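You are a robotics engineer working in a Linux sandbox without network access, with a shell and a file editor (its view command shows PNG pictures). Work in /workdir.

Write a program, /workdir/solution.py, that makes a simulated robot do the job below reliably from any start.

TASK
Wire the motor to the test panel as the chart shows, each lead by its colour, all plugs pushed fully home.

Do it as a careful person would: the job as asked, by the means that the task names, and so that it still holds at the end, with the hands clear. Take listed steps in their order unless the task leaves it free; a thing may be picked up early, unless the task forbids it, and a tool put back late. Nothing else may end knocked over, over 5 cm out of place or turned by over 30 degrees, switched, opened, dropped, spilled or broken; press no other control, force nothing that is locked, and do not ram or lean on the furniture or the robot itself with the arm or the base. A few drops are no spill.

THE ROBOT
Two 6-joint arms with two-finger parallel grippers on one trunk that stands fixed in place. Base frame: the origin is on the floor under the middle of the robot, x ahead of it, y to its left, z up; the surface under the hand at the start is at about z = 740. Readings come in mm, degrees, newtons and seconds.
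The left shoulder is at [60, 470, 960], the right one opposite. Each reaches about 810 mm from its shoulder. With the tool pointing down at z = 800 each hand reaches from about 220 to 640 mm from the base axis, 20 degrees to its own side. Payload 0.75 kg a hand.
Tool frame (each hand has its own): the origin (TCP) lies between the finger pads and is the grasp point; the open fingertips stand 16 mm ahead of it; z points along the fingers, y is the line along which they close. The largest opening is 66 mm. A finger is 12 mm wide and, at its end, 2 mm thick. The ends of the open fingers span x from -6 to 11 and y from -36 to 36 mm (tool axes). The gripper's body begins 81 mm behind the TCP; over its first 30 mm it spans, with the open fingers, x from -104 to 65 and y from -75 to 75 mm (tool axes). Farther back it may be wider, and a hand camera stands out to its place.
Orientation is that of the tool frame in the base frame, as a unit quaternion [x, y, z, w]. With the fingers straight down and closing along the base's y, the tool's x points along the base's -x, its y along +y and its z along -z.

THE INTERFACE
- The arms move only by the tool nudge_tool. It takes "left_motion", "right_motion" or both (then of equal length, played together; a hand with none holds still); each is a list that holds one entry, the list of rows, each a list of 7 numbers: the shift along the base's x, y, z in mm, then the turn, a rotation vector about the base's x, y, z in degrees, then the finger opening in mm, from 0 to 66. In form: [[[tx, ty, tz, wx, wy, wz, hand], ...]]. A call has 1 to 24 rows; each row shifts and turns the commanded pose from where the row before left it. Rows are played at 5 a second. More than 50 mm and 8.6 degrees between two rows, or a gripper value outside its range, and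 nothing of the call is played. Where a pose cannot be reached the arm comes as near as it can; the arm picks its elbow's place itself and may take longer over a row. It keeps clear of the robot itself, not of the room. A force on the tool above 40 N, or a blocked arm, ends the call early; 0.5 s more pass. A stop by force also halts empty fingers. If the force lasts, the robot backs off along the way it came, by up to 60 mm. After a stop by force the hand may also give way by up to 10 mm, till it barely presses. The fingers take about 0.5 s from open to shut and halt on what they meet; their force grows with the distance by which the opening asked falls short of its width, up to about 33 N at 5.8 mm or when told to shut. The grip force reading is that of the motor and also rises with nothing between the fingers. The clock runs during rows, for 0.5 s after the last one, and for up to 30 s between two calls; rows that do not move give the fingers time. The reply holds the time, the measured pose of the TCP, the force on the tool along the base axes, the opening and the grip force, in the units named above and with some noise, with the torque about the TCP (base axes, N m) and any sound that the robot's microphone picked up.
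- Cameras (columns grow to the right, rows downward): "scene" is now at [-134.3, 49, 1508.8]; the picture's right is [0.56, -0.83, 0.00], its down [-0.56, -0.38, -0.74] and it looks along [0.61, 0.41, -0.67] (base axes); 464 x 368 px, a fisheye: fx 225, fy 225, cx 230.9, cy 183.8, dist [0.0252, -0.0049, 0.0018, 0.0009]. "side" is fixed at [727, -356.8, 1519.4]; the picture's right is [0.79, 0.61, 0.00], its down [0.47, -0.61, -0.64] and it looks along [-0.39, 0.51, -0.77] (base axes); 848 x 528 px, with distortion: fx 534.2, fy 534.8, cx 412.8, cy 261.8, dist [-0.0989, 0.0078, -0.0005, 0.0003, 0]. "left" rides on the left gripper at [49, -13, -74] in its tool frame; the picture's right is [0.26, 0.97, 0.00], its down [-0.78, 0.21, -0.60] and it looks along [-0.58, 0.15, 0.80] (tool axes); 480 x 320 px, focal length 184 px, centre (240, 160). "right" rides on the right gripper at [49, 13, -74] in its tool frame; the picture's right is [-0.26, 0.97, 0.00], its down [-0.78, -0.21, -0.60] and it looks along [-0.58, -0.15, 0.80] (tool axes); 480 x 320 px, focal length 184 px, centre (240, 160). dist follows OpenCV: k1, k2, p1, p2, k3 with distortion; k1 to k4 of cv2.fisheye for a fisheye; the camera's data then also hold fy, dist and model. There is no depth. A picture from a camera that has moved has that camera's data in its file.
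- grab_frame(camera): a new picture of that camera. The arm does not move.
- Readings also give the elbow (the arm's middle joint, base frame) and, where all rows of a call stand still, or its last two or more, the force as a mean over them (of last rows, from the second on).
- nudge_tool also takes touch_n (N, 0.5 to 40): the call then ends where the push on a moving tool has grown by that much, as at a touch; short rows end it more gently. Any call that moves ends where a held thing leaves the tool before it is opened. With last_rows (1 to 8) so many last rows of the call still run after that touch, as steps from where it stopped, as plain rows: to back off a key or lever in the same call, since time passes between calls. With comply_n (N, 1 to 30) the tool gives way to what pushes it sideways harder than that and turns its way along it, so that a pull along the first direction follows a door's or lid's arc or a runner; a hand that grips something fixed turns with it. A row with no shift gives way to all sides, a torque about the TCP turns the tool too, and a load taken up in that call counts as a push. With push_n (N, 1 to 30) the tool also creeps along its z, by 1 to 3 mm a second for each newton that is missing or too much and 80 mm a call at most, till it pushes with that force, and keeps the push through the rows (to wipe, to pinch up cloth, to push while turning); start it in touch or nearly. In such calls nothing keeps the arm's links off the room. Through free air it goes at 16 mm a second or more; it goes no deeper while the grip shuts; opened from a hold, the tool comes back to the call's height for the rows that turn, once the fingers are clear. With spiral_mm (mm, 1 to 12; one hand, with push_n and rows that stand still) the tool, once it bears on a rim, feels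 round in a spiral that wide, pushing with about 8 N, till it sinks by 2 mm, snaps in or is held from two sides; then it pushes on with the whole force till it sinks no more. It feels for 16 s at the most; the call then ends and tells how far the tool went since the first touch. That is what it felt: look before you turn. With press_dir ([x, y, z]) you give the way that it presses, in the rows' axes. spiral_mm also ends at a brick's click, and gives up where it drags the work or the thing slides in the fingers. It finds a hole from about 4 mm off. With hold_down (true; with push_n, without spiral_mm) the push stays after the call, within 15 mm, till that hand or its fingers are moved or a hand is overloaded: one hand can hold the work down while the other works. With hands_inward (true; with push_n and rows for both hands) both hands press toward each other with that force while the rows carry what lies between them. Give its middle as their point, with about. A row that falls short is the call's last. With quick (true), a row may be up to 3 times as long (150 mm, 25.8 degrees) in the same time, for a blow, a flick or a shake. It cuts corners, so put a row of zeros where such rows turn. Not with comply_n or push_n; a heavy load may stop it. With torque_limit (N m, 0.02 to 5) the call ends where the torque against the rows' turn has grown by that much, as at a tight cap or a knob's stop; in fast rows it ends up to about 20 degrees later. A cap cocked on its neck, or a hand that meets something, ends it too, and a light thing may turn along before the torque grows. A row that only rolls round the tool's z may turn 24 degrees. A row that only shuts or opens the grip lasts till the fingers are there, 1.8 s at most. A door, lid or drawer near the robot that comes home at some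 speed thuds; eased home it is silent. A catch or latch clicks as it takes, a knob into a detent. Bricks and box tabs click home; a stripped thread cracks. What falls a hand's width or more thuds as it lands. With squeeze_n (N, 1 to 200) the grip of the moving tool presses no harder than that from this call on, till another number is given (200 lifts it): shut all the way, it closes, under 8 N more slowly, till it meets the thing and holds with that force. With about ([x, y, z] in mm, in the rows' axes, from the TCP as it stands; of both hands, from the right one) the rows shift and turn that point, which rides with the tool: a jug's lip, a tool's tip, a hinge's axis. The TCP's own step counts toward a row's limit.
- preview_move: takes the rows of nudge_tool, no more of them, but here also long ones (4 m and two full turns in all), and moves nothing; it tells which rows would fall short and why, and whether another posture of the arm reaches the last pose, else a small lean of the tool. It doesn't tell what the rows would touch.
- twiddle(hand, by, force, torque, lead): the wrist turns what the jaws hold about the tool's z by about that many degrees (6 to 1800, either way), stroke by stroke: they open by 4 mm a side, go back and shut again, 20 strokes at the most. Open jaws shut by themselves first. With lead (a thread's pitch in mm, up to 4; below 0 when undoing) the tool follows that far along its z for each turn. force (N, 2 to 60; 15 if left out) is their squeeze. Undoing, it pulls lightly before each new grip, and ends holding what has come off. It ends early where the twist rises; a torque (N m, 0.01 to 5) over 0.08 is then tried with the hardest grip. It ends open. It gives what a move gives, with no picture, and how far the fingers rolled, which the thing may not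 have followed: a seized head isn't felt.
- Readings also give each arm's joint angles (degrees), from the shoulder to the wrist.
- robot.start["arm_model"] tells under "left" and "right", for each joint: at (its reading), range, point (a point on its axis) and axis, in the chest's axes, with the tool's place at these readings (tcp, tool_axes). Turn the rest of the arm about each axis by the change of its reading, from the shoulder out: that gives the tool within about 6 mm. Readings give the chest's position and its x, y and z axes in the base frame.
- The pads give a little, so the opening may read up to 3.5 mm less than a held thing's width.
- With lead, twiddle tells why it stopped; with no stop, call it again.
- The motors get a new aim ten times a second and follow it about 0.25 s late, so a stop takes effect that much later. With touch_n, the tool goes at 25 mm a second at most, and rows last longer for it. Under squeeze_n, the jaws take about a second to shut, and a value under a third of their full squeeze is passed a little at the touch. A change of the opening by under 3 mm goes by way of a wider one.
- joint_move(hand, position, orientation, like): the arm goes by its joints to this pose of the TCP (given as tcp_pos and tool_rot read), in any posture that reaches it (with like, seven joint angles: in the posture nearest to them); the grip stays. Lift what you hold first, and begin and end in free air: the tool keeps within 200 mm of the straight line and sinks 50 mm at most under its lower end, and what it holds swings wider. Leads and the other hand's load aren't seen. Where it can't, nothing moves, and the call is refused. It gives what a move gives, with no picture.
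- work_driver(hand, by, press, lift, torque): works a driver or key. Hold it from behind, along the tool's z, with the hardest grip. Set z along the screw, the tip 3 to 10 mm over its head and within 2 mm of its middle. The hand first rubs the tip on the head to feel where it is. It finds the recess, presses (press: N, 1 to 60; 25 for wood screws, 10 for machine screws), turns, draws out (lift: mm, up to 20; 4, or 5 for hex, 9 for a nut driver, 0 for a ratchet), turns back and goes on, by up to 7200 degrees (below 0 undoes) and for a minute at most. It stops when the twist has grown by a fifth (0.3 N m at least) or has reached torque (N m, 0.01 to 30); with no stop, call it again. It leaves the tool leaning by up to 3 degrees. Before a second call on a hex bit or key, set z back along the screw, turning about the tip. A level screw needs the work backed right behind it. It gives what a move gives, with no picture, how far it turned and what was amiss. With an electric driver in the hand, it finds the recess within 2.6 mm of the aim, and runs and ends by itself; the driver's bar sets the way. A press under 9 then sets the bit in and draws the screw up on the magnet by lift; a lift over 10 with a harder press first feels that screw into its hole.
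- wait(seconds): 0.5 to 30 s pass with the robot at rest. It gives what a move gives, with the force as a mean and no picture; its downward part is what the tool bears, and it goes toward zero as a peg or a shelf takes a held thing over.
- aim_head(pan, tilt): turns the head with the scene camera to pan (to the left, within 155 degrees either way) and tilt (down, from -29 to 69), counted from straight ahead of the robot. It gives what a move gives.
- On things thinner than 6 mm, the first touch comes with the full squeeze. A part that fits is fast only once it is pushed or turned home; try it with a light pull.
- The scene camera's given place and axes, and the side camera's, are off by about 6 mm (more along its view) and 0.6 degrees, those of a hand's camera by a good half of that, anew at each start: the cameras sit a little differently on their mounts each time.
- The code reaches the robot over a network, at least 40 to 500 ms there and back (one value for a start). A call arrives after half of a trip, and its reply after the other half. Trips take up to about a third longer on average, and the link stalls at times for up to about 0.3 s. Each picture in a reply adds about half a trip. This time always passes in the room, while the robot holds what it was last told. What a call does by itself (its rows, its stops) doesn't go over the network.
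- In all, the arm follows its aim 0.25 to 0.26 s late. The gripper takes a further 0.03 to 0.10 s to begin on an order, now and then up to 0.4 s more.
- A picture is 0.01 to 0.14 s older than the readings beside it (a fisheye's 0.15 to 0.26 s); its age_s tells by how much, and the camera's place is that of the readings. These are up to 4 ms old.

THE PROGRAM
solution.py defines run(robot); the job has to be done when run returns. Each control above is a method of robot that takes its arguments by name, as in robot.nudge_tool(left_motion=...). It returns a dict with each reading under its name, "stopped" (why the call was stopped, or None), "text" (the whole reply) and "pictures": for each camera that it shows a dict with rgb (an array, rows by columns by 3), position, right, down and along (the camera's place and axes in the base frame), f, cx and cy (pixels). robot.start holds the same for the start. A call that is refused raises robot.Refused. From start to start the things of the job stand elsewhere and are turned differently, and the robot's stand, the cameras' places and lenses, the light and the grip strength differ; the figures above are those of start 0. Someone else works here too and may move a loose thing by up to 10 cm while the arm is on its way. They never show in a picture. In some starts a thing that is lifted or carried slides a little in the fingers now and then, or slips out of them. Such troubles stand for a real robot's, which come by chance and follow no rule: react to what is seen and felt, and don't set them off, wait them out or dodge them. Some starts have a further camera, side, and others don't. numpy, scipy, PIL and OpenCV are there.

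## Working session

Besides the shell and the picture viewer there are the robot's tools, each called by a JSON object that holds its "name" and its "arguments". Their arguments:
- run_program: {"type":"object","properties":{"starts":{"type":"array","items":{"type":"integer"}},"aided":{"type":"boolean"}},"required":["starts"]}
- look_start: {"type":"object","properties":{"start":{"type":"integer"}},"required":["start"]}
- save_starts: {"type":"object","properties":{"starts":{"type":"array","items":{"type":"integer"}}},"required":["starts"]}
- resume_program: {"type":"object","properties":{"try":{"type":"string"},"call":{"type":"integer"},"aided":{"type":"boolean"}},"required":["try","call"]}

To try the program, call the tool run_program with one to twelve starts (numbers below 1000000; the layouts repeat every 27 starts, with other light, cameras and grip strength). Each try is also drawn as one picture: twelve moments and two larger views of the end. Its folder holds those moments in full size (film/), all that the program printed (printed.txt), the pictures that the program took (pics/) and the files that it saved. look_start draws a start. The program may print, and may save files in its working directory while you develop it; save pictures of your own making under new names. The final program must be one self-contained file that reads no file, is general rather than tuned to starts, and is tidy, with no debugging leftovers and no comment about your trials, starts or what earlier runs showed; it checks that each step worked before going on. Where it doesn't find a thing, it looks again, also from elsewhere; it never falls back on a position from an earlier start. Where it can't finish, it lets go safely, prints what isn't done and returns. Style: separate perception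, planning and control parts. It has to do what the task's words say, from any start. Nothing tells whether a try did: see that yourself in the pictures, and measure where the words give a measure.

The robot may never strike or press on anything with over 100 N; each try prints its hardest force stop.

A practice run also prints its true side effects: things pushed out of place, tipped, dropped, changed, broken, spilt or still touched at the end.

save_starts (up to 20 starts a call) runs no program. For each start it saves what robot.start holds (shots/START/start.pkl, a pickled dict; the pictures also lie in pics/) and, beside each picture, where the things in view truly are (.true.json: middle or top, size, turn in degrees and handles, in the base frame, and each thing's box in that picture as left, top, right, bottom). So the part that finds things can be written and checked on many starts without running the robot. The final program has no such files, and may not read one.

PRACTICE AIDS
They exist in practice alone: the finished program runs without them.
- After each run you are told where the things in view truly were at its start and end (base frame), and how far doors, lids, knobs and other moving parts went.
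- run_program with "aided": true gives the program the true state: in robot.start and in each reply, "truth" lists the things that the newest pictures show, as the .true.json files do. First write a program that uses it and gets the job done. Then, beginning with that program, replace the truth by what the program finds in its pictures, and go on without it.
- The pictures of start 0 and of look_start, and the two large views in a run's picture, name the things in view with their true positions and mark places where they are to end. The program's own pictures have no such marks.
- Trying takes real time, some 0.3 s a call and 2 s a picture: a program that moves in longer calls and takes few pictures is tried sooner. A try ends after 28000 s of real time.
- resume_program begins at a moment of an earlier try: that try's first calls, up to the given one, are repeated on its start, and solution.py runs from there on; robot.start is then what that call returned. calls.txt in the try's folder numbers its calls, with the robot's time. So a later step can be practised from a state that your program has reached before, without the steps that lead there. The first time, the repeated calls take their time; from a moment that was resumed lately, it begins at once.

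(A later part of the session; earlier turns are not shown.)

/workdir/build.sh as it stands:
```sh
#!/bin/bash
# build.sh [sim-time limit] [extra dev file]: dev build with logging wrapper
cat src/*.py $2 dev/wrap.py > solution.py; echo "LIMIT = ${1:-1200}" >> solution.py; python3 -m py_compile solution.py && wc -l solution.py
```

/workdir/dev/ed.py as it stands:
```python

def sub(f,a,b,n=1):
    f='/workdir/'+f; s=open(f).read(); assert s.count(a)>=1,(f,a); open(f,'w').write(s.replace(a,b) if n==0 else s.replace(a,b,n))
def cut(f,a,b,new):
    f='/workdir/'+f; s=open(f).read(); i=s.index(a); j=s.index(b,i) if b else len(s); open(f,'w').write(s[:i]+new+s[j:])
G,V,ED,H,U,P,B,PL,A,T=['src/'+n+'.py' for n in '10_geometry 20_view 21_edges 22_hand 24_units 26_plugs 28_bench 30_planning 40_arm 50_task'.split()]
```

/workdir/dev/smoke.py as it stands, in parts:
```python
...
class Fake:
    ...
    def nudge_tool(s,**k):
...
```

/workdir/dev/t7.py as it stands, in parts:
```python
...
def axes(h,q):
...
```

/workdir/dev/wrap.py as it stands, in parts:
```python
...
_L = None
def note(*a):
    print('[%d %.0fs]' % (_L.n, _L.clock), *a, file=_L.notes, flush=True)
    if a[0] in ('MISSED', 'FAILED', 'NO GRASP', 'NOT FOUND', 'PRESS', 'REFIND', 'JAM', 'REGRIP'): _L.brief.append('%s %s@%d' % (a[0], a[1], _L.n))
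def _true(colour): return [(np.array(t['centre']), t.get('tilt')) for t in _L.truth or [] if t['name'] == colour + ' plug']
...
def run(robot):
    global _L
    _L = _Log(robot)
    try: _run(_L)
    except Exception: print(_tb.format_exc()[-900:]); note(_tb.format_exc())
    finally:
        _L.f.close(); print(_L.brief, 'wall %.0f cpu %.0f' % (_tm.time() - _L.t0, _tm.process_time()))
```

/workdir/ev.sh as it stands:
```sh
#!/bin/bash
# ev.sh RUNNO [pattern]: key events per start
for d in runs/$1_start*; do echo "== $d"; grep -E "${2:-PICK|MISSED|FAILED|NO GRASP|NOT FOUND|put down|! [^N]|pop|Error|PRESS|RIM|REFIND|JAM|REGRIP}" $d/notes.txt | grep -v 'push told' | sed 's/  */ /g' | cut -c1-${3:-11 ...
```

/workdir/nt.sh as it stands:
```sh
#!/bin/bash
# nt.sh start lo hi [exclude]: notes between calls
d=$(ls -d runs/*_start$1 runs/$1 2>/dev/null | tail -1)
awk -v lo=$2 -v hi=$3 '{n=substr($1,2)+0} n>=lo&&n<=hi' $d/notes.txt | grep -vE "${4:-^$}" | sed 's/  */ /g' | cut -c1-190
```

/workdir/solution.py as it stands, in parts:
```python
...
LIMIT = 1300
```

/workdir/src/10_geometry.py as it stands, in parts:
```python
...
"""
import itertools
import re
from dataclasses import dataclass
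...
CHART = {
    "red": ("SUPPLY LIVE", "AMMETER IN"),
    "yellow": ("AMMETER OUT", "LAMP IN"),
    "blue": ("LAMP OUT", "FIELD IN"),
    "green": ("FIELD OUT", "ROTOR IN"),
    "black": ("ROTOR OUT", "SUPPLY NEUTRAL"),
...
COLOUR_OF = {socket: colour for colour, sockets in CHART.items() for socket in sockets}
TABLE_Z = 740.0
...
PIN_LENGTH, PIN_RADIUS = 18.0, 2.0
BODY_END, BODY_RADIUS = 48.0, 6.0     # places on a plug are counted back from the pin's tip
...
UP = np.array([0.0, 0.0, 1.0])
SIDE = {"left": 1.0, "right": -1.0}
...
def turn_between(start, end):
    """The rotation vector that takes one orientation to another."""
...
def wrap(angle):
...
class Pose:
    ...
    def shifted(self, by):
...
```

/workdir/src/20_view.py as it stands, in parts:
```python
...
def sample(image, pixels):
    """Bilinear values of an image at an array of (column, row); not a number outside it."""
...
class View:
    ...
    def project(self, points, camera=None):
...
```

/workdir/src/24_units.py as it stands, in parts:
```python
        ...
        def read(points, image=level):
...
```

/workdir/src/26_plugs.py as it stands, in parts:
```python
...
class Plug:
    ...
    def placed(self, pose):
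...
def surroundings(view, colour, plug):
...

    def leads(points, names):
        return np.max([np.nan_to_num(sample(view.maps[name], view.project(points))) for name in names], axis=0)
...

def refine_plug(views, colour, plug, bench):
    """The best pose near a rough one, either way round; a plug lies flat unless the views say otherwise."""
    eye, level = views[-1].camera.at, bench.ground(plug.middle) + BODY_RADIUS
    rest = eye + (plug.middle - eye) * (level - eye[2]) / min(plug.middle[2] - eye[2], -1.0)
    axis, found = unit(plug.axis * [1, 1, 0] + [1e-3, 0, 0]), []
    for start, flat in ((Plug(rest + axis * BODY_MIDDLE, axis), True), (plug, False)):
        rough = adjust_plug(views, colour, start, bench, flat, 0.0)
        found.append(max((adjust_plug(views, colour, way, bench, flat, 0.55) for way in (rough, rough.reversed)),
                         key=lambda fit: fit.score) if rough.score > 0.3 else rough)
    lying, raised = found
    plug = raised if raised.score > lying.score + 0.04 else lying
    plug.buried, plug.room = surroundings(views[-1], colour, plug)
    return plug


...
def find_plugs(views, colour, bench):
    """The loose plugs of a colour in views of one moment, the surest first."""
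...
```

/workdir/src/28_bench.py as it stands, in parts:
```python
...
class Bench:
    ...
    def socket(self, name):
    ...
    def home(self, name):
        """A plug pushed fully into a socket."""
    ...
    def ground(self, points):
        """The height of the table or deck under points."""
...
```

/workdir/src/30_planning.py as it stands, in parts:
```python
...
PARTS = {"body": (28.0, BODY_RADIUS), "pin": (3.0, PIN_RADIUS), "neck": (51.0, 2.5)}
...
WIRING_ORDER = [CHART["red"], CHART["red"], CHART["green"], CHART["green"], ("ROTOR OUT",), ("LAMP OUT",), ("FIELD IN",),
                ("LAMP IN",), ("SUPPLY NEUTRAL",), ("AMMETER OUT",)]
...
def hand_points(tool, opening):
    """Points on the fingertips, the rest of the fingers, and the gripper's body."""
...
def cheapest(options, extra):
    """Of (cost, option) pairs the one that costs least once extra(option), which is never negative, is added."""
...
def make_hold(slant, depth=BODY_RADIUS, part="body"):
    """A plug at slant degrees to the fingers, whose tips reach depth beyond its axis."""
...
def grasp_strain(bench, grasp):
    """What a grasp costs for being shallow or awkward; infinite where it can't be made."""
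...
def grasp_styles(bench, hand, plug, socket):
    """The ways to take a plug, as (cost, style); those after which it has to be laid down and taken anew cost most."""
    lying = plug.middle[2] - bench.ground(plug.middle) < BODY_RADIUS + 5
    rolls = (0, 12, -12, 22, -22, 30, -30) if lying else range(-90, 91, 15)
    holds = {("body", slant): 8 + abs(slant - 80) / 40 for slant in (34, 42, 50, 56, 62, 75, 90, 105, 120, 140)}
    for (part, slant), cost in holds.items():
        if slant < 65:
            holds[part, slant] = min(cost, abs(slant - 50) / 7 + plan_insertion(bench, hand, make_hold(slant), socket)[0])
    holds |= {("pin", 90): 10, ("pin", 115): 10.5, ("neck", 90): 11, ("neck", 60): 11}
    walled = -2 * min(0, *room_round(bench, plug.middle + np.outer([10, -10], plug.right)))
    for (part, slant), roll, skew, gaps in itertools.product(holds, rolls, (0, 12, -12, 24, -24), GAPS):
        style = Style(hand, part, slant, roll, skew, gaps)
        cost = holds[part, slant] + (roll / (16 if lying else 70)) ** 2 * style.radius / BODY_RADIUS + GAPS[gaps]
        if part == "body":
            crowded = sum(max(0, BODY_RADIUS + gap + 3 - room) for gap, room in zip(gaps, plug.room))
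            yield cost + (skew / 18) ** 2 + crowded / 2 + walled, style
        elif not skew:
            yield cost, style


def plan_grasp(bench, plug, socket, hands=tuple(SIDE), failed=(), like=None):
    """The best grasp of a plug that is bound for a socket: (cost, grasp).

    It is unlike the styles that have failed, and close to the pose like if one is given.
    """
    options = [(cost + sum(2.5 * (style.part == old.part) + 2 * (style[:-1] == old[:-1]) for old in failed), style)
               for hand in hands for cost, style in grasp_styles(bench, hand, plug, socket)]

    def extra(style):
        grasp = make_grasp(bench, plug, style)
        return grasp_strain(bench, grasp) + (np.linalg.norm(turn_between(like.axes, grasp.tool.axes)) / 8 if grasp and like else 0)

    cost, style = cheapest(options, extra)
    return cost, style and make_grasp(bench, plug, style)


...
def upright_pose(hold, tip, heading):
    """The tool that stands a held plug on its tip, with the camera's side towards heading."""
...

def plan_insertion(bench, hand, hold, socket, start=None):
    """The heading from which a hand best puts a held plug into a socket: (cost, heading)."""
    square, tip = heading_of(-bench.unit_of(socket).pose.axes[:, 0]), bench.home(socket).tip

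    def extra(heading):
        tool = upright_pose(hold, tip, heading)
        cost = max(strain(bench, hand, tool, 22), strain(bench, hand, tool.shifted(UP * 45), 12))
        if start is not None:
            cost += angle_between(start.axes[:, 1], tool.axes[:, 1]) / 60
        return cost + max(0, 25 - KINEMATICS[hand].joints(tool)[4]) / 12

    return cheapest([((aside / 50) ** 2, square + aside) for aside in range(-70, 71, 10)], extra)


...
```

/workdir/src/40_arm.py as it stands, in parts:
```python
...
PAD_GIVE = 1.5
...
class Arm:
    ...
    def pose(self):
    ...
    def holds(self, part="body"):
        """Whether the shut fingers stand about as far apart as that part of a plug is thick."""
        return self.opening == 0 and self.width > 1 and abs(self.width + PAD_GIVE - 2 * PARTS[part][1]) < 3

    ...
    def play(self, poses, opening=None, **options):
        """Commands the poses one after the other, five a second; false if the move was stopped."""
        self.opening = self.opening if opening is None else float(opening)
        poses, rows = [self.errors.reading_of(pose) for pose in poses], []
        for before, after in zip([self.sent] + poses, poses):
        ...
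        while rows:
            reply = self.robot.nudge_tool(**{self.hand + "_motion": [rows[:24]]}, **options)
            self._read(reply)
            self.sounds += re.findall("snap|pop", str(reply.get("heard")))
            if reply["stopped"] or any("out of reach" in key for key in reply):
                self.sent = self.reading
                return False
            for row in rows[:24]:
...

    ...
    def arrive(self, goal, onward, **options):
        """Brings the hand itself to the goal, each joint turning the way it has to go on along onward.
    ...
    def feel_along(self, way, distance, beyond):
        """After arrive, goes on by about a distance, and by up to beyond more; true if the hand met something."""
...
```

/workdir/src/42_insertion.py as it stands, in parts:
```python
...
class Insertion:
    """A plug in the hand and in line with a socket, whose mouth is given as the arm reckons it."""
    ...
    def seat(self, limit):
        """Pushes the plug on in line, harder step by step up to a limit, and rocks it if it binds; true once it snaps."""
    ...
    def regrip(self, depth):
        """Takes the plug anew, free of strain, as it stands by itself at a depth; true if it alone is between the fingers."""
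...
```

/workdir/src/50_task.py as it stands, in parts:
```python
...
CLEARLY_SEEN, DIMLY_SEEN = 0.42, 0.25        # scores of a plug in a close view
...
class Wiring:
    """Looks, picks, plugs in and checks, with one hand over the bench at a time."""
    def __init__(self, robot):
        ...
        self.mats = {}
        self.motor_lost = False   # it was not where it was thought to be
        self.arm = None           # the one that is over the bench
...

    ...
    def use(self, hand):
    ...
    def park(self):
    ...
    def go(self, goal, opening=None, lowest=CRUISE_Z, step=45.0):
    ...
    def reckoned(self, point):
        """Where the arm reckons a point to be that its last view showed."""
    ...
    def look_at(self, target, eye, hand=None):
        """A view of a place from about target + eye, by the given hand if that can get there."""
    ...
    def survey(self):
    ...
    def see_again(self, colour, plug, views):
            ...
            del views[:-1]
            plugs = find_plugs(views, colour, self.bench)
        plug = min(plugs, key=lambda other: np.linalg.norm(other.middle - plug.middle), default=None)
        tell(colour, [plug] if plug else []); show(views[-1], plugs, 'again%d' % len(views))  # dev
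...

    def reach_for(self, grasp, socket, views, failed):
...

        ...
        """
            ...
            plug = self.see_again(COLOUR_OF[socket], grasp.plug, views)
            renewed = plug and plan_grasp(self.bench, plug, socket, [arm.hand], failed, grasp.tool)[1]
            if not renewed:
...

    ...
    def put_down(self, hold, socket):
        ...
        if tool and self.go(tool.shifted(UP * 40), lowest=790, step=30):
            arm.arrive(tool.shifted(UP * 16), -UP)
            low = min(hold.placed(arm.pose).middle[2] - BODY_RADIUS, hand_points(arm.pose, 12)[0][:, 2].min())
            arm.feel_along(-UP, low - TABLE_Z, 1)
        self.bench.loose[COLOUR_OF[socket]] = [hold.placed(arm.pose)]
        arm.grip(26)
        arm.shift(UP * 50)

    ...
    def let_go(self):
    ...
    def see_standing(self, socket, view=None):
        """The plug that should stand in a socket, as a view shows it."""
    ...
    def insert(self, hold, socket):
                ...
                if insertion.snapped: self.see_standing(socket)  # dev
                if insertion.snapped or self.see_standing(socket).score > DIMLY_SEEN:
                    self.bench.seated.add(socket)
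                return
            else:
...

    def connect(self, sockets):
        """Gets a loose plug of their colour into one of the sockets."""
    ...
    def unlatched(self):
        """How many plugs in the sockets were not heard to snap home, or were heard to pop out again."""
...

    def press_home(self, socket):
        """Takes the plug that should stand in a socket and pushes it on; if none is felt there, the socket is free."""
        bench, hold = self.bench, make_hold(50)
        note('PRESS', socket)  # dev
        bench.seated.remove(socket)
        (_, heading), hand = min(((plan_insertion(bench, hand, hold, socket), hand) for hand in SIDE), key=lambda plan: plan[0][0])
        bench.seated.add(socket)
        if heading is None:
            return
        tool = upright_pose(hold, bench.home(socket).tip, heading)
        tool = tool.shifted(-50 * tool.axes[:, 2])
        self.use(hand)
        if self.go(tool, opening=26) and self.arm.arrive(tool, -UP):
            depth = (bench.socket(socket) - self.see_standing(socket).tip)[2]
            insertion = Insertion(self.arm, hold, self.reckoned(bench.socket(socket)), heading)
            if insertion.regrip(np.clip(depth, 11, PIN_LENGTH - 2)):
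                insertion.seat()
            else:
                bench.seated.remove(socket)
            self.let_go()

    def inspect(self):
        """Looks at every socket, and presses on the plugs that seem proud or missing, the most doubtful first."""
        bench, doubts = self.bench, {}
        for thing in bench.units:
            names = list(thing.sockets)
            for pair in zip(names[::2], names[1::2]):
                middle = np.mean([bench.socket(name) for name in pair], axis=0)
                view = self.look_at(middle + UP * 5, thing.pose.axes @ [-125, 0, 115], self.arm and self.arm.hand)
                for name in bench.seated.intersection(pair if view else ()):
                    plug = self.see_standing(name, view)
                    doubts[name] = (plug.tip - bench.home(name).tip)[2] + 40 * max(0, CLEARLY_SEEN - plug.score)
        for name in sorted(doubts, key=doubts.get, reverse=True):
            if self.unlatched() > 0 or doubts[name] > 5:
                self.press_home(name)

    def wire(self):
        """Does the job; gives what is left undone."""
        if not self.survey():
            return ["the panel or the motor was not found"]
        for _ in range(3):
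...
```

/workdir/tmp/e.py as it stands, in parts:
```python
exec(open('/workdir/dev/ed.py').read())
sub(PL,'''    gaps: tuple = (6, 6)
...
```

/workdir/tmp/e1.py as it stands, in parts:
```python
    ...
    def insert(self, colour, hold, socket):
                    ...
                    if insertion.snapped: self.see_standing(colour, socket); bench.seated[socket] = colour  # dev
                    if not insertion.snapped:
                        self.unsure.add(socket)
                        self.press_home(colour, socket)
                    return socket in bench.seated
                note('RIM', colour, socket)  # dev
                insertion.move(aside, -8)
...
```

```bash
cd /workdir && cat > /tmp/e2.py <<'EOF'
exec(open('/workdir/dev/ed.py').read())
sub(A,"abs(self.width + PAD_GIVE - 2 * PARTS[part][1]) < 3","abs(self.width + PAD_GIVE - 2 * PARTS[part][1]) < 2.2")
cut(T,"    def press_home(self, socket):","    def wire(self):",'''    def press_home(self, socket):
        """Takes the plug that should stand in a socket and pushes it on, from another side if a lead is in the way.

        If no plug is felt there, the socket is free again.
        """
        bench, hold, tried = self.bench, make_hold(50), []
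        note('PRESS', socket)  # dev
        for _ in range(3):
            hand, heading = plan_press(bench, hold, socket, tried)
            if heading is None:
                return
            tried.append(heading)
            tool = upright_pose(hold, bench.home(socket).tip, heading)
            tool = tool.shifted(-50 * tool.axes[:, 2])
            self.use(hand)
            if self.go(tool, opening=26) and self.arm.arrive(tool, -UP):
                depth = (bench.socket(socket) - self.see_standing(socket).tip)[2]
                insertion = Insertion(self.arm, hold, self.reckoned(bench.socket(socket)), heading)
                taken = insertion.regrip(np.clip(depth, 11, PIN_LENGTH - 2))
                if taken:
                    insertion.seat(18)
                elif self.arm.width < 7:
                    bench.seated.remove(socket)
                self.let_go()
                if taken or socket not in bench.seated:
                    return

    def inspect(self):
        """Looks at every socket, and presses on the plugs that seem proud or missing, the most doubtful first."""
        bench = self.bench
        doubts = {name: 10.0 * (name in self.unheard) for name in bench.seated}
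        for thing in bench.units:
            names = list(thing.sockets)
            for pair in zip(names[::2], names[1::2]):
                middle = np.mean([bench.socket(name) for name in pair], axis=0)
                view = self.look_at(middle + UP * 5, thing.pose.axes @ [-125, 0, 115], self.arm and self.arm.hand)
                for name in bench.seated.intersection(pair if view else ()):
                    plug = self.see_standing(name, view)
                    doubts[name] += (plug.tip - bench.home(name).tip)[2] + 40 * max(0, CLEARLY_SEEN - plug.score)
        self.unheard.clear()
        for rank, name in enumerate(sorted(doubts, key=doubts.get, reverse=True)):
            if doubts[name] > 5 or rank < 3 * self.unlatched():
                self.press_home(name)

''')
sub(T,'''                if insertion.snapped or self.see_standing(socket).score > DIMLY_SEEN:
                    self.bench.seated.add(socket)
''','''                if not insertion.snapped:
                    self.unheard.add(socket)
                if insertion.snapped or self.see_standing(socket).score > DIMLY_SEEN:
                    self.bench.seated.add(socket)
''')
sub(T,'''        self.motor_lost = False ''','''        self.unheard = set()      # the sockets whose plugs went in without a snap
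        self.motor_lost = False ''')
sub(PL,'''def plan_insertion(bench, hand, hold, socket, start=None):''','''def plan_insertion(bench, hand, hold, socket, start=None, tried=()):''')
sub(PL,'''    return cheapest([((aside / 50) ** 2, square + aside) for aside in range(-70, 71, 10)], extra)
''','''    options = [((aside / 50) ** 2, square + aside) for aside in range(-70, 71, 10)]
    return cheapest([option for option in options if all(abs(wrap(option[1] - old)) > 35 for old in tried)], extra)


def plan_press(bench, hold, socket, tried):
    """The hand that best takes hold of the plug in a socket, and its heading, which is unlike those tried."""
    others = copy.copy(bench)
    others.seated = bench.seated - {socket}
    plans = {hand: plan_insertion(others, hand, hold, socket, tried=tried) for hand in SIDE}
    hand = min(plans, key=lambda name: plans[name][0])
    return hand, plans[hand][1]
''')
sub(G,"import itertools\n","import copy\nimport itertools\n")
EOF
python3 /tmp/e2.py; cat dev/load.py; sed -n 1,60p dev/t37.py; grep -h "standing" runs/015*/notes.txt | awk '{for(i=1;i<=NF;i++) if($i=="rise") printf "%d\n", $(i+1)+100.5}' | sort -n | uniq -c | awk '{printf "%s:%s ", $2-100, $1}'
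```

```text
import glob,pickle,sys,time,json
sys.path.insert(0,'/workdir')
from mont import mont
for f in sorted(glob.glob('/workdir/src/*.py')): exec(compile(open(f).read(),f,'exec'))
np.set_printoptions(precision=2,suppress=True,linewidth=200)
def truth_of(s):
    T={}
    for f in glob.glob(f'/workdir/shots/{s}/pics/*.true.json'):
        for t in json.load(open(f))['things']: T[(t['name'],tuple(t['centre']))]=t
    return list(T.values())
def load(run):
    f=open(f'/workdir/runs/{run}/log.pkl','rb'); L=[]
    while True:
        try: e=pickle.load(f)
        except Exception: return L
        if isinstance(e,list): return e
        L.append(e)
def hand_pics(run):
    last={}; out=[]
    for i,(n,k,r) in enumerate(load(run)):
        last.update({a:b for a,b in r.items() if a!='pictures'})
        if n=='grab_frame' and k['camera'] in SIDE:
            h=k['camera']
            out.append(dict(run=run,i=i,h=h,pic=r['pictures'][h],pose=Pose(np.array(last[h+'_tcp_pos']),Rotation.from_quat(last[h+'_tool_rot']).as_matrix()),w=last[h+'_width'],q=np.delete(np.array(last[h+'_joint angles']),2),truth=r.get('truth'),F=np.array(last[h+'_force'])))
    return out
def bgr(p): return np.ascontiguousarray(np.asarray(p['rgb'] if isinstance(p,dict) else p)[...,::-1]).astype('u1')
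COL=dict(red=(0,0,255),yellow=(0,255,255),blue=(255,100,0),green=(0,255,0),black=(255,255,255))
def draw(im,v,pl,c=(255,0,255),k=1,txt=True):
    sd=unit(np.cross(pl.axis,pl.middle-v.camera.at))
    o=[(0,2),(18,2),(18,6),(46,6),(56,2.5)]; pts=np.array([pl.at(s)+sd*t for s,t in o]+[pl.at(s)-sd*t for s,t in o[::-1]])
    u=(v.project(pts)+.5)*k-.5
    if np.abs(u).max()<5000:
        cv2.polylines(im,[np.round(u*8).astype('i4')],True,c,1,cv2.LINE_AA,3)
        if txt: cv2.putText(im,'%.2f z%.0f'%(pl.score,pl.middle[2]),tuple(u[0].astype(int)),0,.4,c)
def moves(run):
    L=load(run); rd=lambda r,h: Pose(np.array(r[h+'_tcp_pos'],float),Rotation.from_quat(r[h+'_tool_rot']).as_matrix())
    sent={h:rd(L[0][2],h) for h in SIDE}; out=[]
    for i,(n,k,r) in enumerate(L):
        if n!='nudge_tool': continue
        for h in SIDE:
            if h+'_motion' in k:
                Q=[KINEMATICS[h].joints(sent[h])]
                for row in k[h+'_motion'][0]:
                    sent[h]=Pose(sent[h].at+row[:3],turn(row[3:6])@sent[h].axes); Q.append(KINEMATICS[h].joints(sent[h]))
                if r['stopped']: sent[h]=rd(r,h)
                out.append(dict(i=i,h=h,Q=np.array(Q),sent=sent[h],pose=rd(r,h),q=np.delete(np.array(r[h+'_joint angles']),2),qi=KINEMATICS[h].joints(rd(r,h)),r=r,k=k))
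    return out

class Replay:
    """stands in for the robot: serves the logged replies in order"""
    class Refused(Exception): pass
    def __init__(s,run,stop=1e9): s.L=load(run); s.start=s.L[0][2]; s.n=0; s.stop=stop
    def __getattr__(s,name):
        def g(**k):
            s.n+=1
            if s.n>s.stop or s.n>=len(s.L): raise StopIteration
            assert s.L[s.n][0]==name,(s.n,name,s.L[s.n][0]); return s.L[s.n][2]
        return g

def states(run,labels=None,L=None):
    """shown views, placed as the program had them"""
    L=L or load(run); f=open(f'/workdir/runs/{run}/state.pkl','rb')
    while True:
        try: s=pickle.load(f)
        except Exception: return
        if labels and not s['label'].startswith(tuple(labels)): continue
        r=L[s['n']][2]; v=HandView(r['pictures'][s['hand']],s['hand'],s['width'])
        class E:
            true_pose=staticmethod(lambda r:Pose(*s['tool'])); mount=staticmethod(lambda:Pose(*s['mount']))
        v.place(E); v.n=s['n']; v.truth=r.get('truth'); v.label=s['label']; v.run=run; v.mat=s['mat']
        b=Bench()
        for u,p in zip(b.units,s['units']): u.pose=Pose(*p)
        b.seated=set(s['seated']); v.bench=b; v.plugs=[Plug(*p) for p in s['plugs']]; v.extra=s
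        yield v
def cached(name,keep=lambda s:True):
    f=open(f'/workdir/tmp/{name}.pkl','rb')
    while True:
        try: s=pickle.load(f)
        except Exception: return
        if not keep(s): continue
        v=HandView(s['pic'],s['hand'],s['width'])
        class E:
            true_pose=staticmethod(lambda r:Pose(*s['tool'])); mount=staticmethod(lambda:Pose(*s['mount']))
        v.place(E); b=Bench()
        for k in ('n','truth','label','run','mat','colour'): setattr(v,k,s[k])
        for u,p in zip(b.units,s['units']): u.pose=Pose(*p)
        b.seated=set(s['seated']); v.bench=b; v.plugs=[Plug(*p) for p in s['plugs']]; b.read_colours(v,v.mat)
        yield v
def true_of(v,p,colour=None):
    T=[t for t in v.truth if t['name']==(colour or v.colour)+' plug']
    return min(T,key=lambda t:np.linalg.norm(t['centre']-p.at(28.))) if T else None
# capture window: reckoned offset at the touch, for entries and stalls
exec(open('/workdir/dev/load.py').read())
import re
num=lambda s:np.array([float(x) for x in re.findall(r'-?\d+\.?\d*',s)])
R=[]
for d in sorted(glob.glob(f'/workdir/runs/{sys.argv[1]}_start*')):
    L=[l for l in open(d+'/notes.txt') if ']' in l]
    seat={}
    for l in L:
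        m=re.search(r'standing ([A-Z ]+) rise.*true (.*)',l)
        if m and num(m.group(2))[2]<799 and num(m.group(2))[2]>790: seat[m.group(1)]=num(m.group(2))
    M=[]
    for l in L:
        b=l[l.index(']')+1:].strip()
        if b.startswith('insert'): s=re.match(r'insert ([A-Z ]+) ',b).group(1); hd=(num(b).tolist() or [0])[-1]
        if b.startswith('miss'): M=[]
        if b.startswith('move'): M.append(num(b))
        if b.startswith(('RIM','PUSHED')) and s in seat:
            m=M[1]; e=np.mean([((m[10:13]-seat[s][:3])@about_z(hd))[:2]-m[4:6] for m in M[:3]],axis=0)
            R.append((b[0]=='P',*m[4:7],*e))
R=np.array(R)
for k,name in ((1,'x'),(2,'y')):
    for v,lab in ((R[:,k],'reckoned'),(R[:,k]+R[:,k+3],'true')):
        print(name,lab,[(lo,int(R[(v>=lo)&(v<lo+.5),0].sum()),int(((v>=lo)&(v<lo+.5)).sum())) for lo in np.arange(-2.5,2.5,.5).tolist()])
print('err mean sd',R[:,4:].mean(0),R[:,4:].std(0))
-2:100 -1:19 0:31 1:38 2:6 3:2 4:3 5:2 
```

```bash
cd /workdir && ./ev.sh 015 "PICK|MISSED|FAILED" 100 | grep -vE "'body', (34|42|50|56|62), -?[0-9]+, -?[0-9]+, \(6, 6\)" | head -70; grep -c "pick ('pin'\|pick ('neck'" runs/015*/notes.txt
```

```text
== runs/015_start10
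[58 85s] PICK red AMMETER IN ('left', 'pin', 90, -22, 0, (6, 6)) 4.5 [472.7 107.8 746. ]
[300 462s] PICK yellow AMMETER OUT ('left', 'body', 105, 0, 0, (6, 6)) 5.5 [398.2 111.3 746. ]
[320 494s] FAILED yellow AMMETER OUT
== runs/015_start11
[90 146s] PICK green ROTOR IN ('right', 'pin', 90, 0, 0, (6, 6)) 5.5 [406. -67.7 746. ]
[106 178s] FAILED green ROTOR IN
[197 314s] PICK blue LAMP OUT ('right', 'body', 56, -12, -24, (1, 6)) 3.5 [387.4 81.6 746. ]
[226 364s] PICK blue FIELD IN ('left', 'body', 90, 0, 0, (6, 6)) 5.5 [406.7 95. 746. ]
[249 400s] FAILED blue FIELD IN
[310 499s] PICK black SUPPLY NEUTRAL ('right', 'body', 90, 0, 0, (6, 6)) 5.5 [ 501. -149.9 746. ]
[328 527s] MISSED black
[330 530s] PICK black SUPPLY NEUTRAL ('right', 'pin', 90, 22, 0, (6, 6)) 4.5 [ 500.3 -149.2 746. ]
[349 556s] FAILED black SUPPLY NEUTRAL
== runs/015_start12
[55 105s] PICK red SUPPLY LIVE ('left', 'pin', 90, 12, 0, (6, 6)) 5.0 [395.9 388.6 746. ]
[210 416s] PICK blue FIELD IN ('left', 'body', 90, 12, 0, (6, 6)) 4.0 [405.4 1.5 746. ]
[229 462s] FAILED blue FIELD IN
[286 576s] PICK black SUPPLY NEUTRAL ('right', 'body', 75, 0, 0, (6, 6)) 5.5 [ 272.7 -173.7 746. ]
[305 618s] FAILED black SUPPLY NEUTRAL
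== runs/015_start13
[27 43s] PICK red SUPPLY LIVE ('left', 'body', 50, 0, 0, (6, 1)) 5.5 [304.5 323.8 746. ]
[56 84s] PICK red AMMETER IN ('left', 'body', 90, 0, 0, (6, 6)) 5.5 [388.6 319. 746. ]
[186 309s] PICK blue LAMP OUT ('right', 'body', 50, 0, 0, (6, 1)) 5.5 [359.1 62.9 746. ]
[283 456s] PICK black SUPPLY NEUTRAL ('right', 'body', 120, 0, 0, (6, 6)) 5.5 [ 364.3 -125.9 746. ]
[291 473s] MISSED black
[293 477s] PICK black SUPPLY NEUTRAL ('right', 'pin', 115, 0, 0, (6, 6)) 5.5 [ 363.5 -130.6 746. ]
[302 491s] MISSED black
[304 496s] PICK black SUPPLY NEUTRAL ('right', 'body', 105, 0, 0, (6, 6)) 5.5 [ 363. -130.4 746. ]
[309 504s] MISSED black
[311 509s] PICK black SUPPLY NEUTRAL ('right', 'neck', 90, 0, 0, (6, 6)) 5.5 [ 362.7 -130.3 746. ]
[316 518s] MISSED black
[318 522s] PICK black SUPPLY NEUTRAL ('right', 'pin', 115, 12, 0, (6, 6)) 5.0 [ 362.6 -130.3 746. ]
[338 555s] FAILED black SUPPLY NEUTRAL
[372 604s] PICK yellow AMMETER OUT ('left', 'body', 62, 0, -24, (3, 3)) 5.5 [390.1 217.7 746. ]
[385 629s] MISSED yellow
== runs/015_start14
[58 107s] PICK red AMMETER IN ('left', 'body', 120, 0, 0, (6, 6)) 5.5 [495.2 177.1 746. ]
[77 143s] FAILED red AMMETER IN
[143 259s] PICK green FIELD OUT ('right', 'body', 50, 0, 0, (3, 3)) 7.0 [ 477.2 -244.6 758.8]
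[235 424s] PICK blue FIELD IN ('left', 'pin', 115, -30, 0, (6, 6)) 4.5 [525.4 -42.7 746. ]
[252 460s] FAILED blue FIELD IN
== runs/015_start15
[57 92s] PICK red SUPPLY LIVE ('left', 'body', 90, 0, 0, (6, 6)) 5.5 [489.8 375.7 746. ]
[213 343s] PICK blue FIELD IN ('left', 'body', 90, 0, 0, (6, 6)) 5.5 [439.4 124.6 746. ]
[232 375s] FAILED blue FIELD IN
[309 484s] PICK black SUPPLY NEUTRAL ('right', 'body', 75, 0, 0, (6, 6)) 5.5 [ 375.5 -125.2 746. ]
[328 514s] FAILED black SUPPLY NEUTRAL
== runs/015_start16
[55 97s] PICK red AMMETER IN ('left', 'body', 56, -22, -24, (6, 1)) 3.5 [501.1 246. 746. ]
[266 464s] PICK black SUPPLY NEUTRAL ('right', 'body', 75, 0, 0, (6, 6)) 5.5 [ 403.4 -169.5 746. ]
[284 494s] FAILED black SUPPLY NEUTRAL
== runs/015_start17
== runs/015_start8
[58 89s] PICK red AMMETER IN ('left', 'pin', 90, -12, 0, (6, 6)) 5.0 [510.6 89.9 746. ]
[73 118s] MISSED red
[77 127s] PICK red AMMETER IN ('left', 'body', 105, -12, 0, (6, 6)) 7.0 [509. 89.6 750. ]
[97 156s] FAILED red AMMETER IN
[99 158s] PICK red AMMETER IN ('left', 'body', 105, 0, 0, (6, 6)) 5.5 [482.7 102.2 746. ]
[116 188s] FAILED red AMMETER IN
[298 476s] PICK yellow LAMP IN ('right', 'body', 56, -22, -12, (6, 1)) 3.5 [309.8 204.1 746. ]
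[366 590s] PICK yellow AMMETER OUT ('left', 'body', 140, 0, 0, (6, 6)) 5.5 [486.1 33. 746. ]
[383 624s] FAILED yellow AMMETER OUT
== runs/015_start9
[29 51s] PICK red SUPPLY LIVE ('left', 'body', 62, -12, 12, (6, 1)) 4.5 [485. 253.3 746. ]
[126 242s] PICK green FIELD OUT ('right', 'body', 140, 0, 0, (6, 6)) 5.5 [ 510.8 -191.2 746. ]
[278 498s] PICK black SUPPLY NEUTRAL ('right', 'body', 75, 0, 0, (6, 6)) 5.5 [ 379.8 -296.6 746. ]
[296 530s] FAILED black SUPPLY NEUTRAL
runs/015_start10/notes.txt:0
runs/015_start11/notes.txt:9
runs/015_start12/notes.txt:2
runs/015_start13/notes.txt:6
runs/015_start14/notes.txt:2
runs/015_start15/notes.txt:0
runs/015_start16/notes.txt:0
runs/015_start17/notes.txt:0
runs/015_start8/notes.txt:4
runs/015_start9/notes.txt:0
```

```bash
cd /workdir && cat > /tmp/e3.py <<'EOF'
exec(open('/workdir/dev/ed.py').read())
cut(P,"    def leads(points, names):","def refine_plug",'''    def seen(points, name):
        return np.nan_to_num(sample(view.maps[name], view.project(points)))

    def room(side):
        patches = [seen(along + side * plug.right * outs[:, None, None], name) > 0.6 for name in CHART]
        leads = sum(patch * (patch.mean() < 0.55) for patch in patches)        # what is wider is a shadow
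        return min(outs[leads.sum(axis=1) > 2], default=20)
    return np.max([seen(along, name) for name in CHART if name != colour], axis=0).mean(), (room(1), room(-1))


''')
sub(P,"sum(patch * (patch.mean() < 0.55) for patch in patches)        # what is wider is a shadow","sum(patch * (name != \"black\" or patch.mean() < 0.55) for name, patch in zip(CHART, patches))     # not shadows")
sub(PL,'''{("pin", 90): 10, ("pin", 115): 10.5, ("neck", 90): 11, ("neck", 60): 11}''','''{("pin", 90): 12.5, ("pin", 115): 13, ("neck", 90): 14, ("neck", 60): 14}''')
sub(PL,"yield cost + (skew / 18) ** 2 + crowded / 2 + walled, style","yield cost + (skew / 18) ** 2 * (12 / sum(gaps)) + crowded / 2 + walled, style")
sub(PL,"and close to the pose like if one is given.","and close to the grasp like if one is given.")
sub(PL,'''        return grasp_strain(bench, grasp) + (np.linalg.norm(turn_between(like.axes, grasp.tool.axes)) / 8 if grasp and like else 0)
''','''        change = grasp and like and np.linalg.norm(turn_between(like.tool.axes, grasp.tool.axes)) / 8 + 4 * (style.part != like.style.part)
        return grasp_strain(bench, grasp) + (change or 0)
''')
sub(T,"[arm.hand], failed, grasp.tool)[1]","[arm.hand], failed, grasp)[1]")
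sub(T,"            plugs = find_plugs(views, colour, self.bench)\n        plug = min","            plugs = find_plugs(views, colour, self.bench) or plugs * (plugs[0].score > 0.38)\n        plug = min")
EOF
python3 /tmp/e3.py; ./nt.sh 015_start13 283 320 'arrive|fit' | cut -c1-150; cat dev/smoke.py
```

```text
[283 456s] black [ 364.3 -125.9 746. ] hd -168 dip -0 sc 0.56 bu 0.00 room 20 20 true [ 359. -127. 750.] tilt 72 err [ 0.4 0. -4. ]
[283 456s] PICK black SUPPLY NEUTRAL ('right', 'body', 120, 0, 0, (6, 6)) 5.5 [ 364.3 -125.9 746. ]
[287 467s] black [ 365.2 -129.1 750.7] hd -170 dip 7 sc 0.51 bu 0.00 room 20 20 true [ 359. -127. 750.] tilt 72 err [ 1.3 -3. 0.1]
[287 467s] pick ('body', 105, 0, 0, (6, 6)) 7.0 moved 5.5 twist 8.8
[289 470s] black [ 362.2 -129.5 751. ] hd -169 dip 18 sc 0.48 bu 0.00 room 8 8 true [ 359. -127. 750.] tilt 72 err [-1.4 -3.4 -0.5]
[289 470s] pick ('neck', 90, 0, 0, (6, 6)) 7.0 moved 22.6 twist 4.1
[291 473s] black none [(array([459., -42., 795.]), 0), (array([ 359., -127., 750.]), 72)]
[291 473s] MISSED black
[293 477s] black [ 363.5 -130.6 746. ] hd -171 dip -0 sc 0.71 bu 0.00 room 20 20 true [ 359. -127. 750.] tilt 72 err [-0.5 -4.5 -4. ]
[293 477s] PICK black SUPPLY NEUTRAL ('right', 'pin', 115, 0, 0, (6, 6)) 5.5 [ 363.5 -130.6 746. ]
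[296 484s] black [ 362.3 -129.9 750.2] hd -169 dip 17 sc 0.63 bu 0.00 room 20 20 true [ 359. -127. 750.] tilt 72 err [-1.4 -3.8 -1.3]
[296 484s] pick ('body', 90, 0, 0, (6, 6)) 7.0 moved 28.7 twist 7.8
[300 488s] black [ 361.4 -129.8 751.1] hd -169 dip 18 sc 0.52 bu 0.00 room 8 8 true [ 359. -127. 750.] tilt 72 err [-2.3 -3.7 -0.4]
[300 488s] pick ('neck', 90, 0, 0, (6, 6)) 7.0 moved 22.4 twist 0.4
[302 491s] black none [(array([459., -42., 795.]), 0), (array([ 359., -127., 750.]), 72)]
[302 491s] MISSED black
[304 496s] black [ 363. -130.4 746. ] hd -170 dip -0 sc 0.73 bu 0.00 room 20 20 true [ 359. -127. 750.] tilt 72 err [-0.9 -4.3 -4. ]
[304 496s] PICK black SUPPLY NEUTRAL ('right', 'body', 105, 0, 0, (6, 6)) 5.5 [ 363. -130.4 746. ]
[307 502s] black [ 361.8 -129.6 750.8] hd -169 dip 19 sc 0.48 bu 0.00 room 8 8 true [ 359. -127. 750.] tilt 72 err [-1.9 -3.5 -0.8]
[307 502s] pick ('neck', 90, 0, 0, (6, 6)) 7.0 moved 24.1 twist 4.3
[309 504s] black none [(array([459., -42., 795.]), 0), (array([ 359., -127., 750.]), 72)]
[309 504s] MISSED black
[311 509s] black [ 362.7 -130.3 746. ] hd -170 dip -0 sc 0.72 bu 0.00 room 20 20 true [ 359. -127. 750.] tilt 72 err [-1.2 -4.1 -4. ]
[311 509s] PICK black SUPPLY NEUTRAL ('right', 'neck', 90, 0, 0, (6, 6)) 5.5 [ 362.7 -130.3 746. ]
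[314 515s] black [ 361.3 -129.3 750.2] hd -169 dip 17 sc 0.69 bu 0.00 room 20 20 true [ 359. -127. 750.] tilt 72 err [-2.4 -3.2 -1.2]
[314 515s] pick ('neck', 90, 0, 0, (6, 6)) 7.0 moved 11.3 twist 16.8
[316 518s] black none [(array([459., -42., 795.]), 0), (array([ 359., -127., 750.]), 72)]
[316 518s] MISSED black
[318 522s] black [ 362.6 -130.3 746. ] hd -170 dip -0 sc 0.71 bu 0.00 room 20 20 true [ 359. -127. 750.] tilt 72 err [-1.4 -4.1 -4. ]
[318 522s] PICK black SUPPLY NEUTRAL ('right', 'pin', 115, 12, 0, (6, 6)) 5.0 [ 362.6 -130.3 746. ]
# crude smoke test: logged pictures are served for whatever is asked; moves are taken as perfect
exec(open('/workdir/dev/load.py').read())
import os; os.makedirs('/workdir/tmp/smoke',exist_ok=True); os.chdir('/workdir/tmp/smoke')
class Fake:
    class Refused(Exception): pass
    def __init__(s,run):
        s.L=load(run); s.start=s.L[0][2]; s.st=dict(s.start); s.st.pop('pictures'); s.clock=0
        s.p={h:Pose(np.array(s.start[h+'_tcp_pos']),Rotation.from_quat(s.start[h+'_tool_rot']).as_matrix()) for h in SIDE}
    def aim_head(s,**k): return dict(s.st)
    def wait(s,**k): return dict(s.st)
    def nudge_tool(s,**k):
        s.st['heard']=None
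        for h in SIDE:
            for row in k.get(h+'_motion',[[]])[0]:
                s.p[h]=Pose(s.p[h].at+row[:3],turn(row[3:6])@s.p[h].axes); s.st[h+'_width']=max(10.4,row[6]); s.clock+=.2
                if row[6]==0 and 790<s.p[h].at[2]<812 and -3<row[2]<0: s.st['heard']='snap'
            s.st[h+'_tcp_pos']=s.p[h].at; s.st[h+'_tool_rot']=Rotation.from_matrix(s.p[h].axes).as_quat()
        s.clock+=.7; s.st['clock']=s.clock; return dict(s.st,stopped=None)
    def grab_frame(s,camera):
        R=[r for n,k,r in s.L[1:] if n=='grab_frame' and k['camera']==camera]
        if camera not in SIDE: return R[0]
        c=s.p[camera].carry(nominal_mount(camera))
        return min(R,key=lambda r:np.linalg.norm(c.step_to(View(r['pictures'][camera]).camera)))
exec(open('/workdir/solution.py').read()); LIMIT=float(sys.argv[2]); run(Fake(sys.argv[1]))
```

```bash
cd /workdir && cat > /tmp/e4.py <<'EOF'
exec(open('/workdir/dev/ed.py').read())
sub(T,'''            arm.arrive(tool.shifted(UP * 16), -UP)
            low = min(hold.placed(arm.pose).middle[2] - BODY_RADIUS, hand_points(arm.pose, 12)[0][:, 2].min())
            arm.feel_along(-UP, low - TABLE_Z, 1)
''','''            arm.arrive(tool.shifted(UP * 16), -UP)
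        if arm.width > 1:
            held = hold.placed(arm.pose)
            lowest = np.vstack([held.tip, held.middle - UP * BODY_RADIUS, hand_points(arm.pose, 12)[0]])
            arm.feel_along(-UP, (lowest[:, 2] - self.bench.ground(lowest)).min(), 1)
''')
cut(T,"    def wire(self):",None,'''    def wire(self):
        """Does the job, going over it again while a socket is left free."""
        if not self.survey():
            print("The panel or the motor was not found.")
            return
        for _ in range(3):
            for sockets in WIRING_ORDER:
                free = [name for name in sockets if name not in self.bench.seated]
                if _L.clock > LIMIT: break  # dev
                if free:
                    self.connect(free)
            self.inspect()
            if _L.clock > LIMIT: break  # dev
            if not self.bench.free_sockets:
                break
        self.park()

    def undone(self):
        return ([f"no {COLOUR_OF[name]} plug is in {name}" for name in self.bench.free_sockets]
                + ["a plug may not be fully home"] * (self.unlatched() > 0))


def run(robot):
    wiring = Wiring(robot)
    wiring.wire()
    print("Not done: " + "; ".join(wiring.undone()) + "." if wiring.undone() else "All ten plugs are home.")
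''')
sub(A,'''            reply = self.robot.nudge_tool(**{self.hand + "_motion": [rows[:24]]}, **options)
''','''            try:
                reply = self.robot.nudge_tool(**{self.hand + "_motion": [rows[:24]]}, **options)
            except self.robot.Refused:
                note('REFUSED', _tb.format_exc()[-200:])  # dev
                return False
''')
sub(A,"false if the move was stopped.","false if the move was stopped or refused.")
sub('dev/wrap.py',"'JAM', 'REGRIP')","'JAM', 'REGRIP', 'REFUSED')")
sub('dev/wrap.py',"_L.brief.append('%s %s@%d' % (a[0], a[1], _L.n))","_L.brief.append('%s %s@%d' % (a[0][:6], str(a[1])[:5], _L.n))")
sub('dev/wrap.py',"print(_L.brief,","print(*_L.brief,")
EOF
python3 /tmp/e4.py; ./build.sh 1400 && timeout 500 python3 dev/smoke.py 012_start1 150
```

```text
2050 solution.py
Not done: no yellow plug is in AMMETER OUT; no black plug is in SUPPLY NEUTRAL; no yellow plug is in LAMP IN; no blue plug is in LAMP OUT; no black plug is in ROTOR OUT; no green plug is in ROTOR IN; no green plug is in FIELD OUT; no blue plug is in FIELD IN.
FAILED green@124 PRESS AMMET@136 REGRIP @143 wall 39 cpu 39
```

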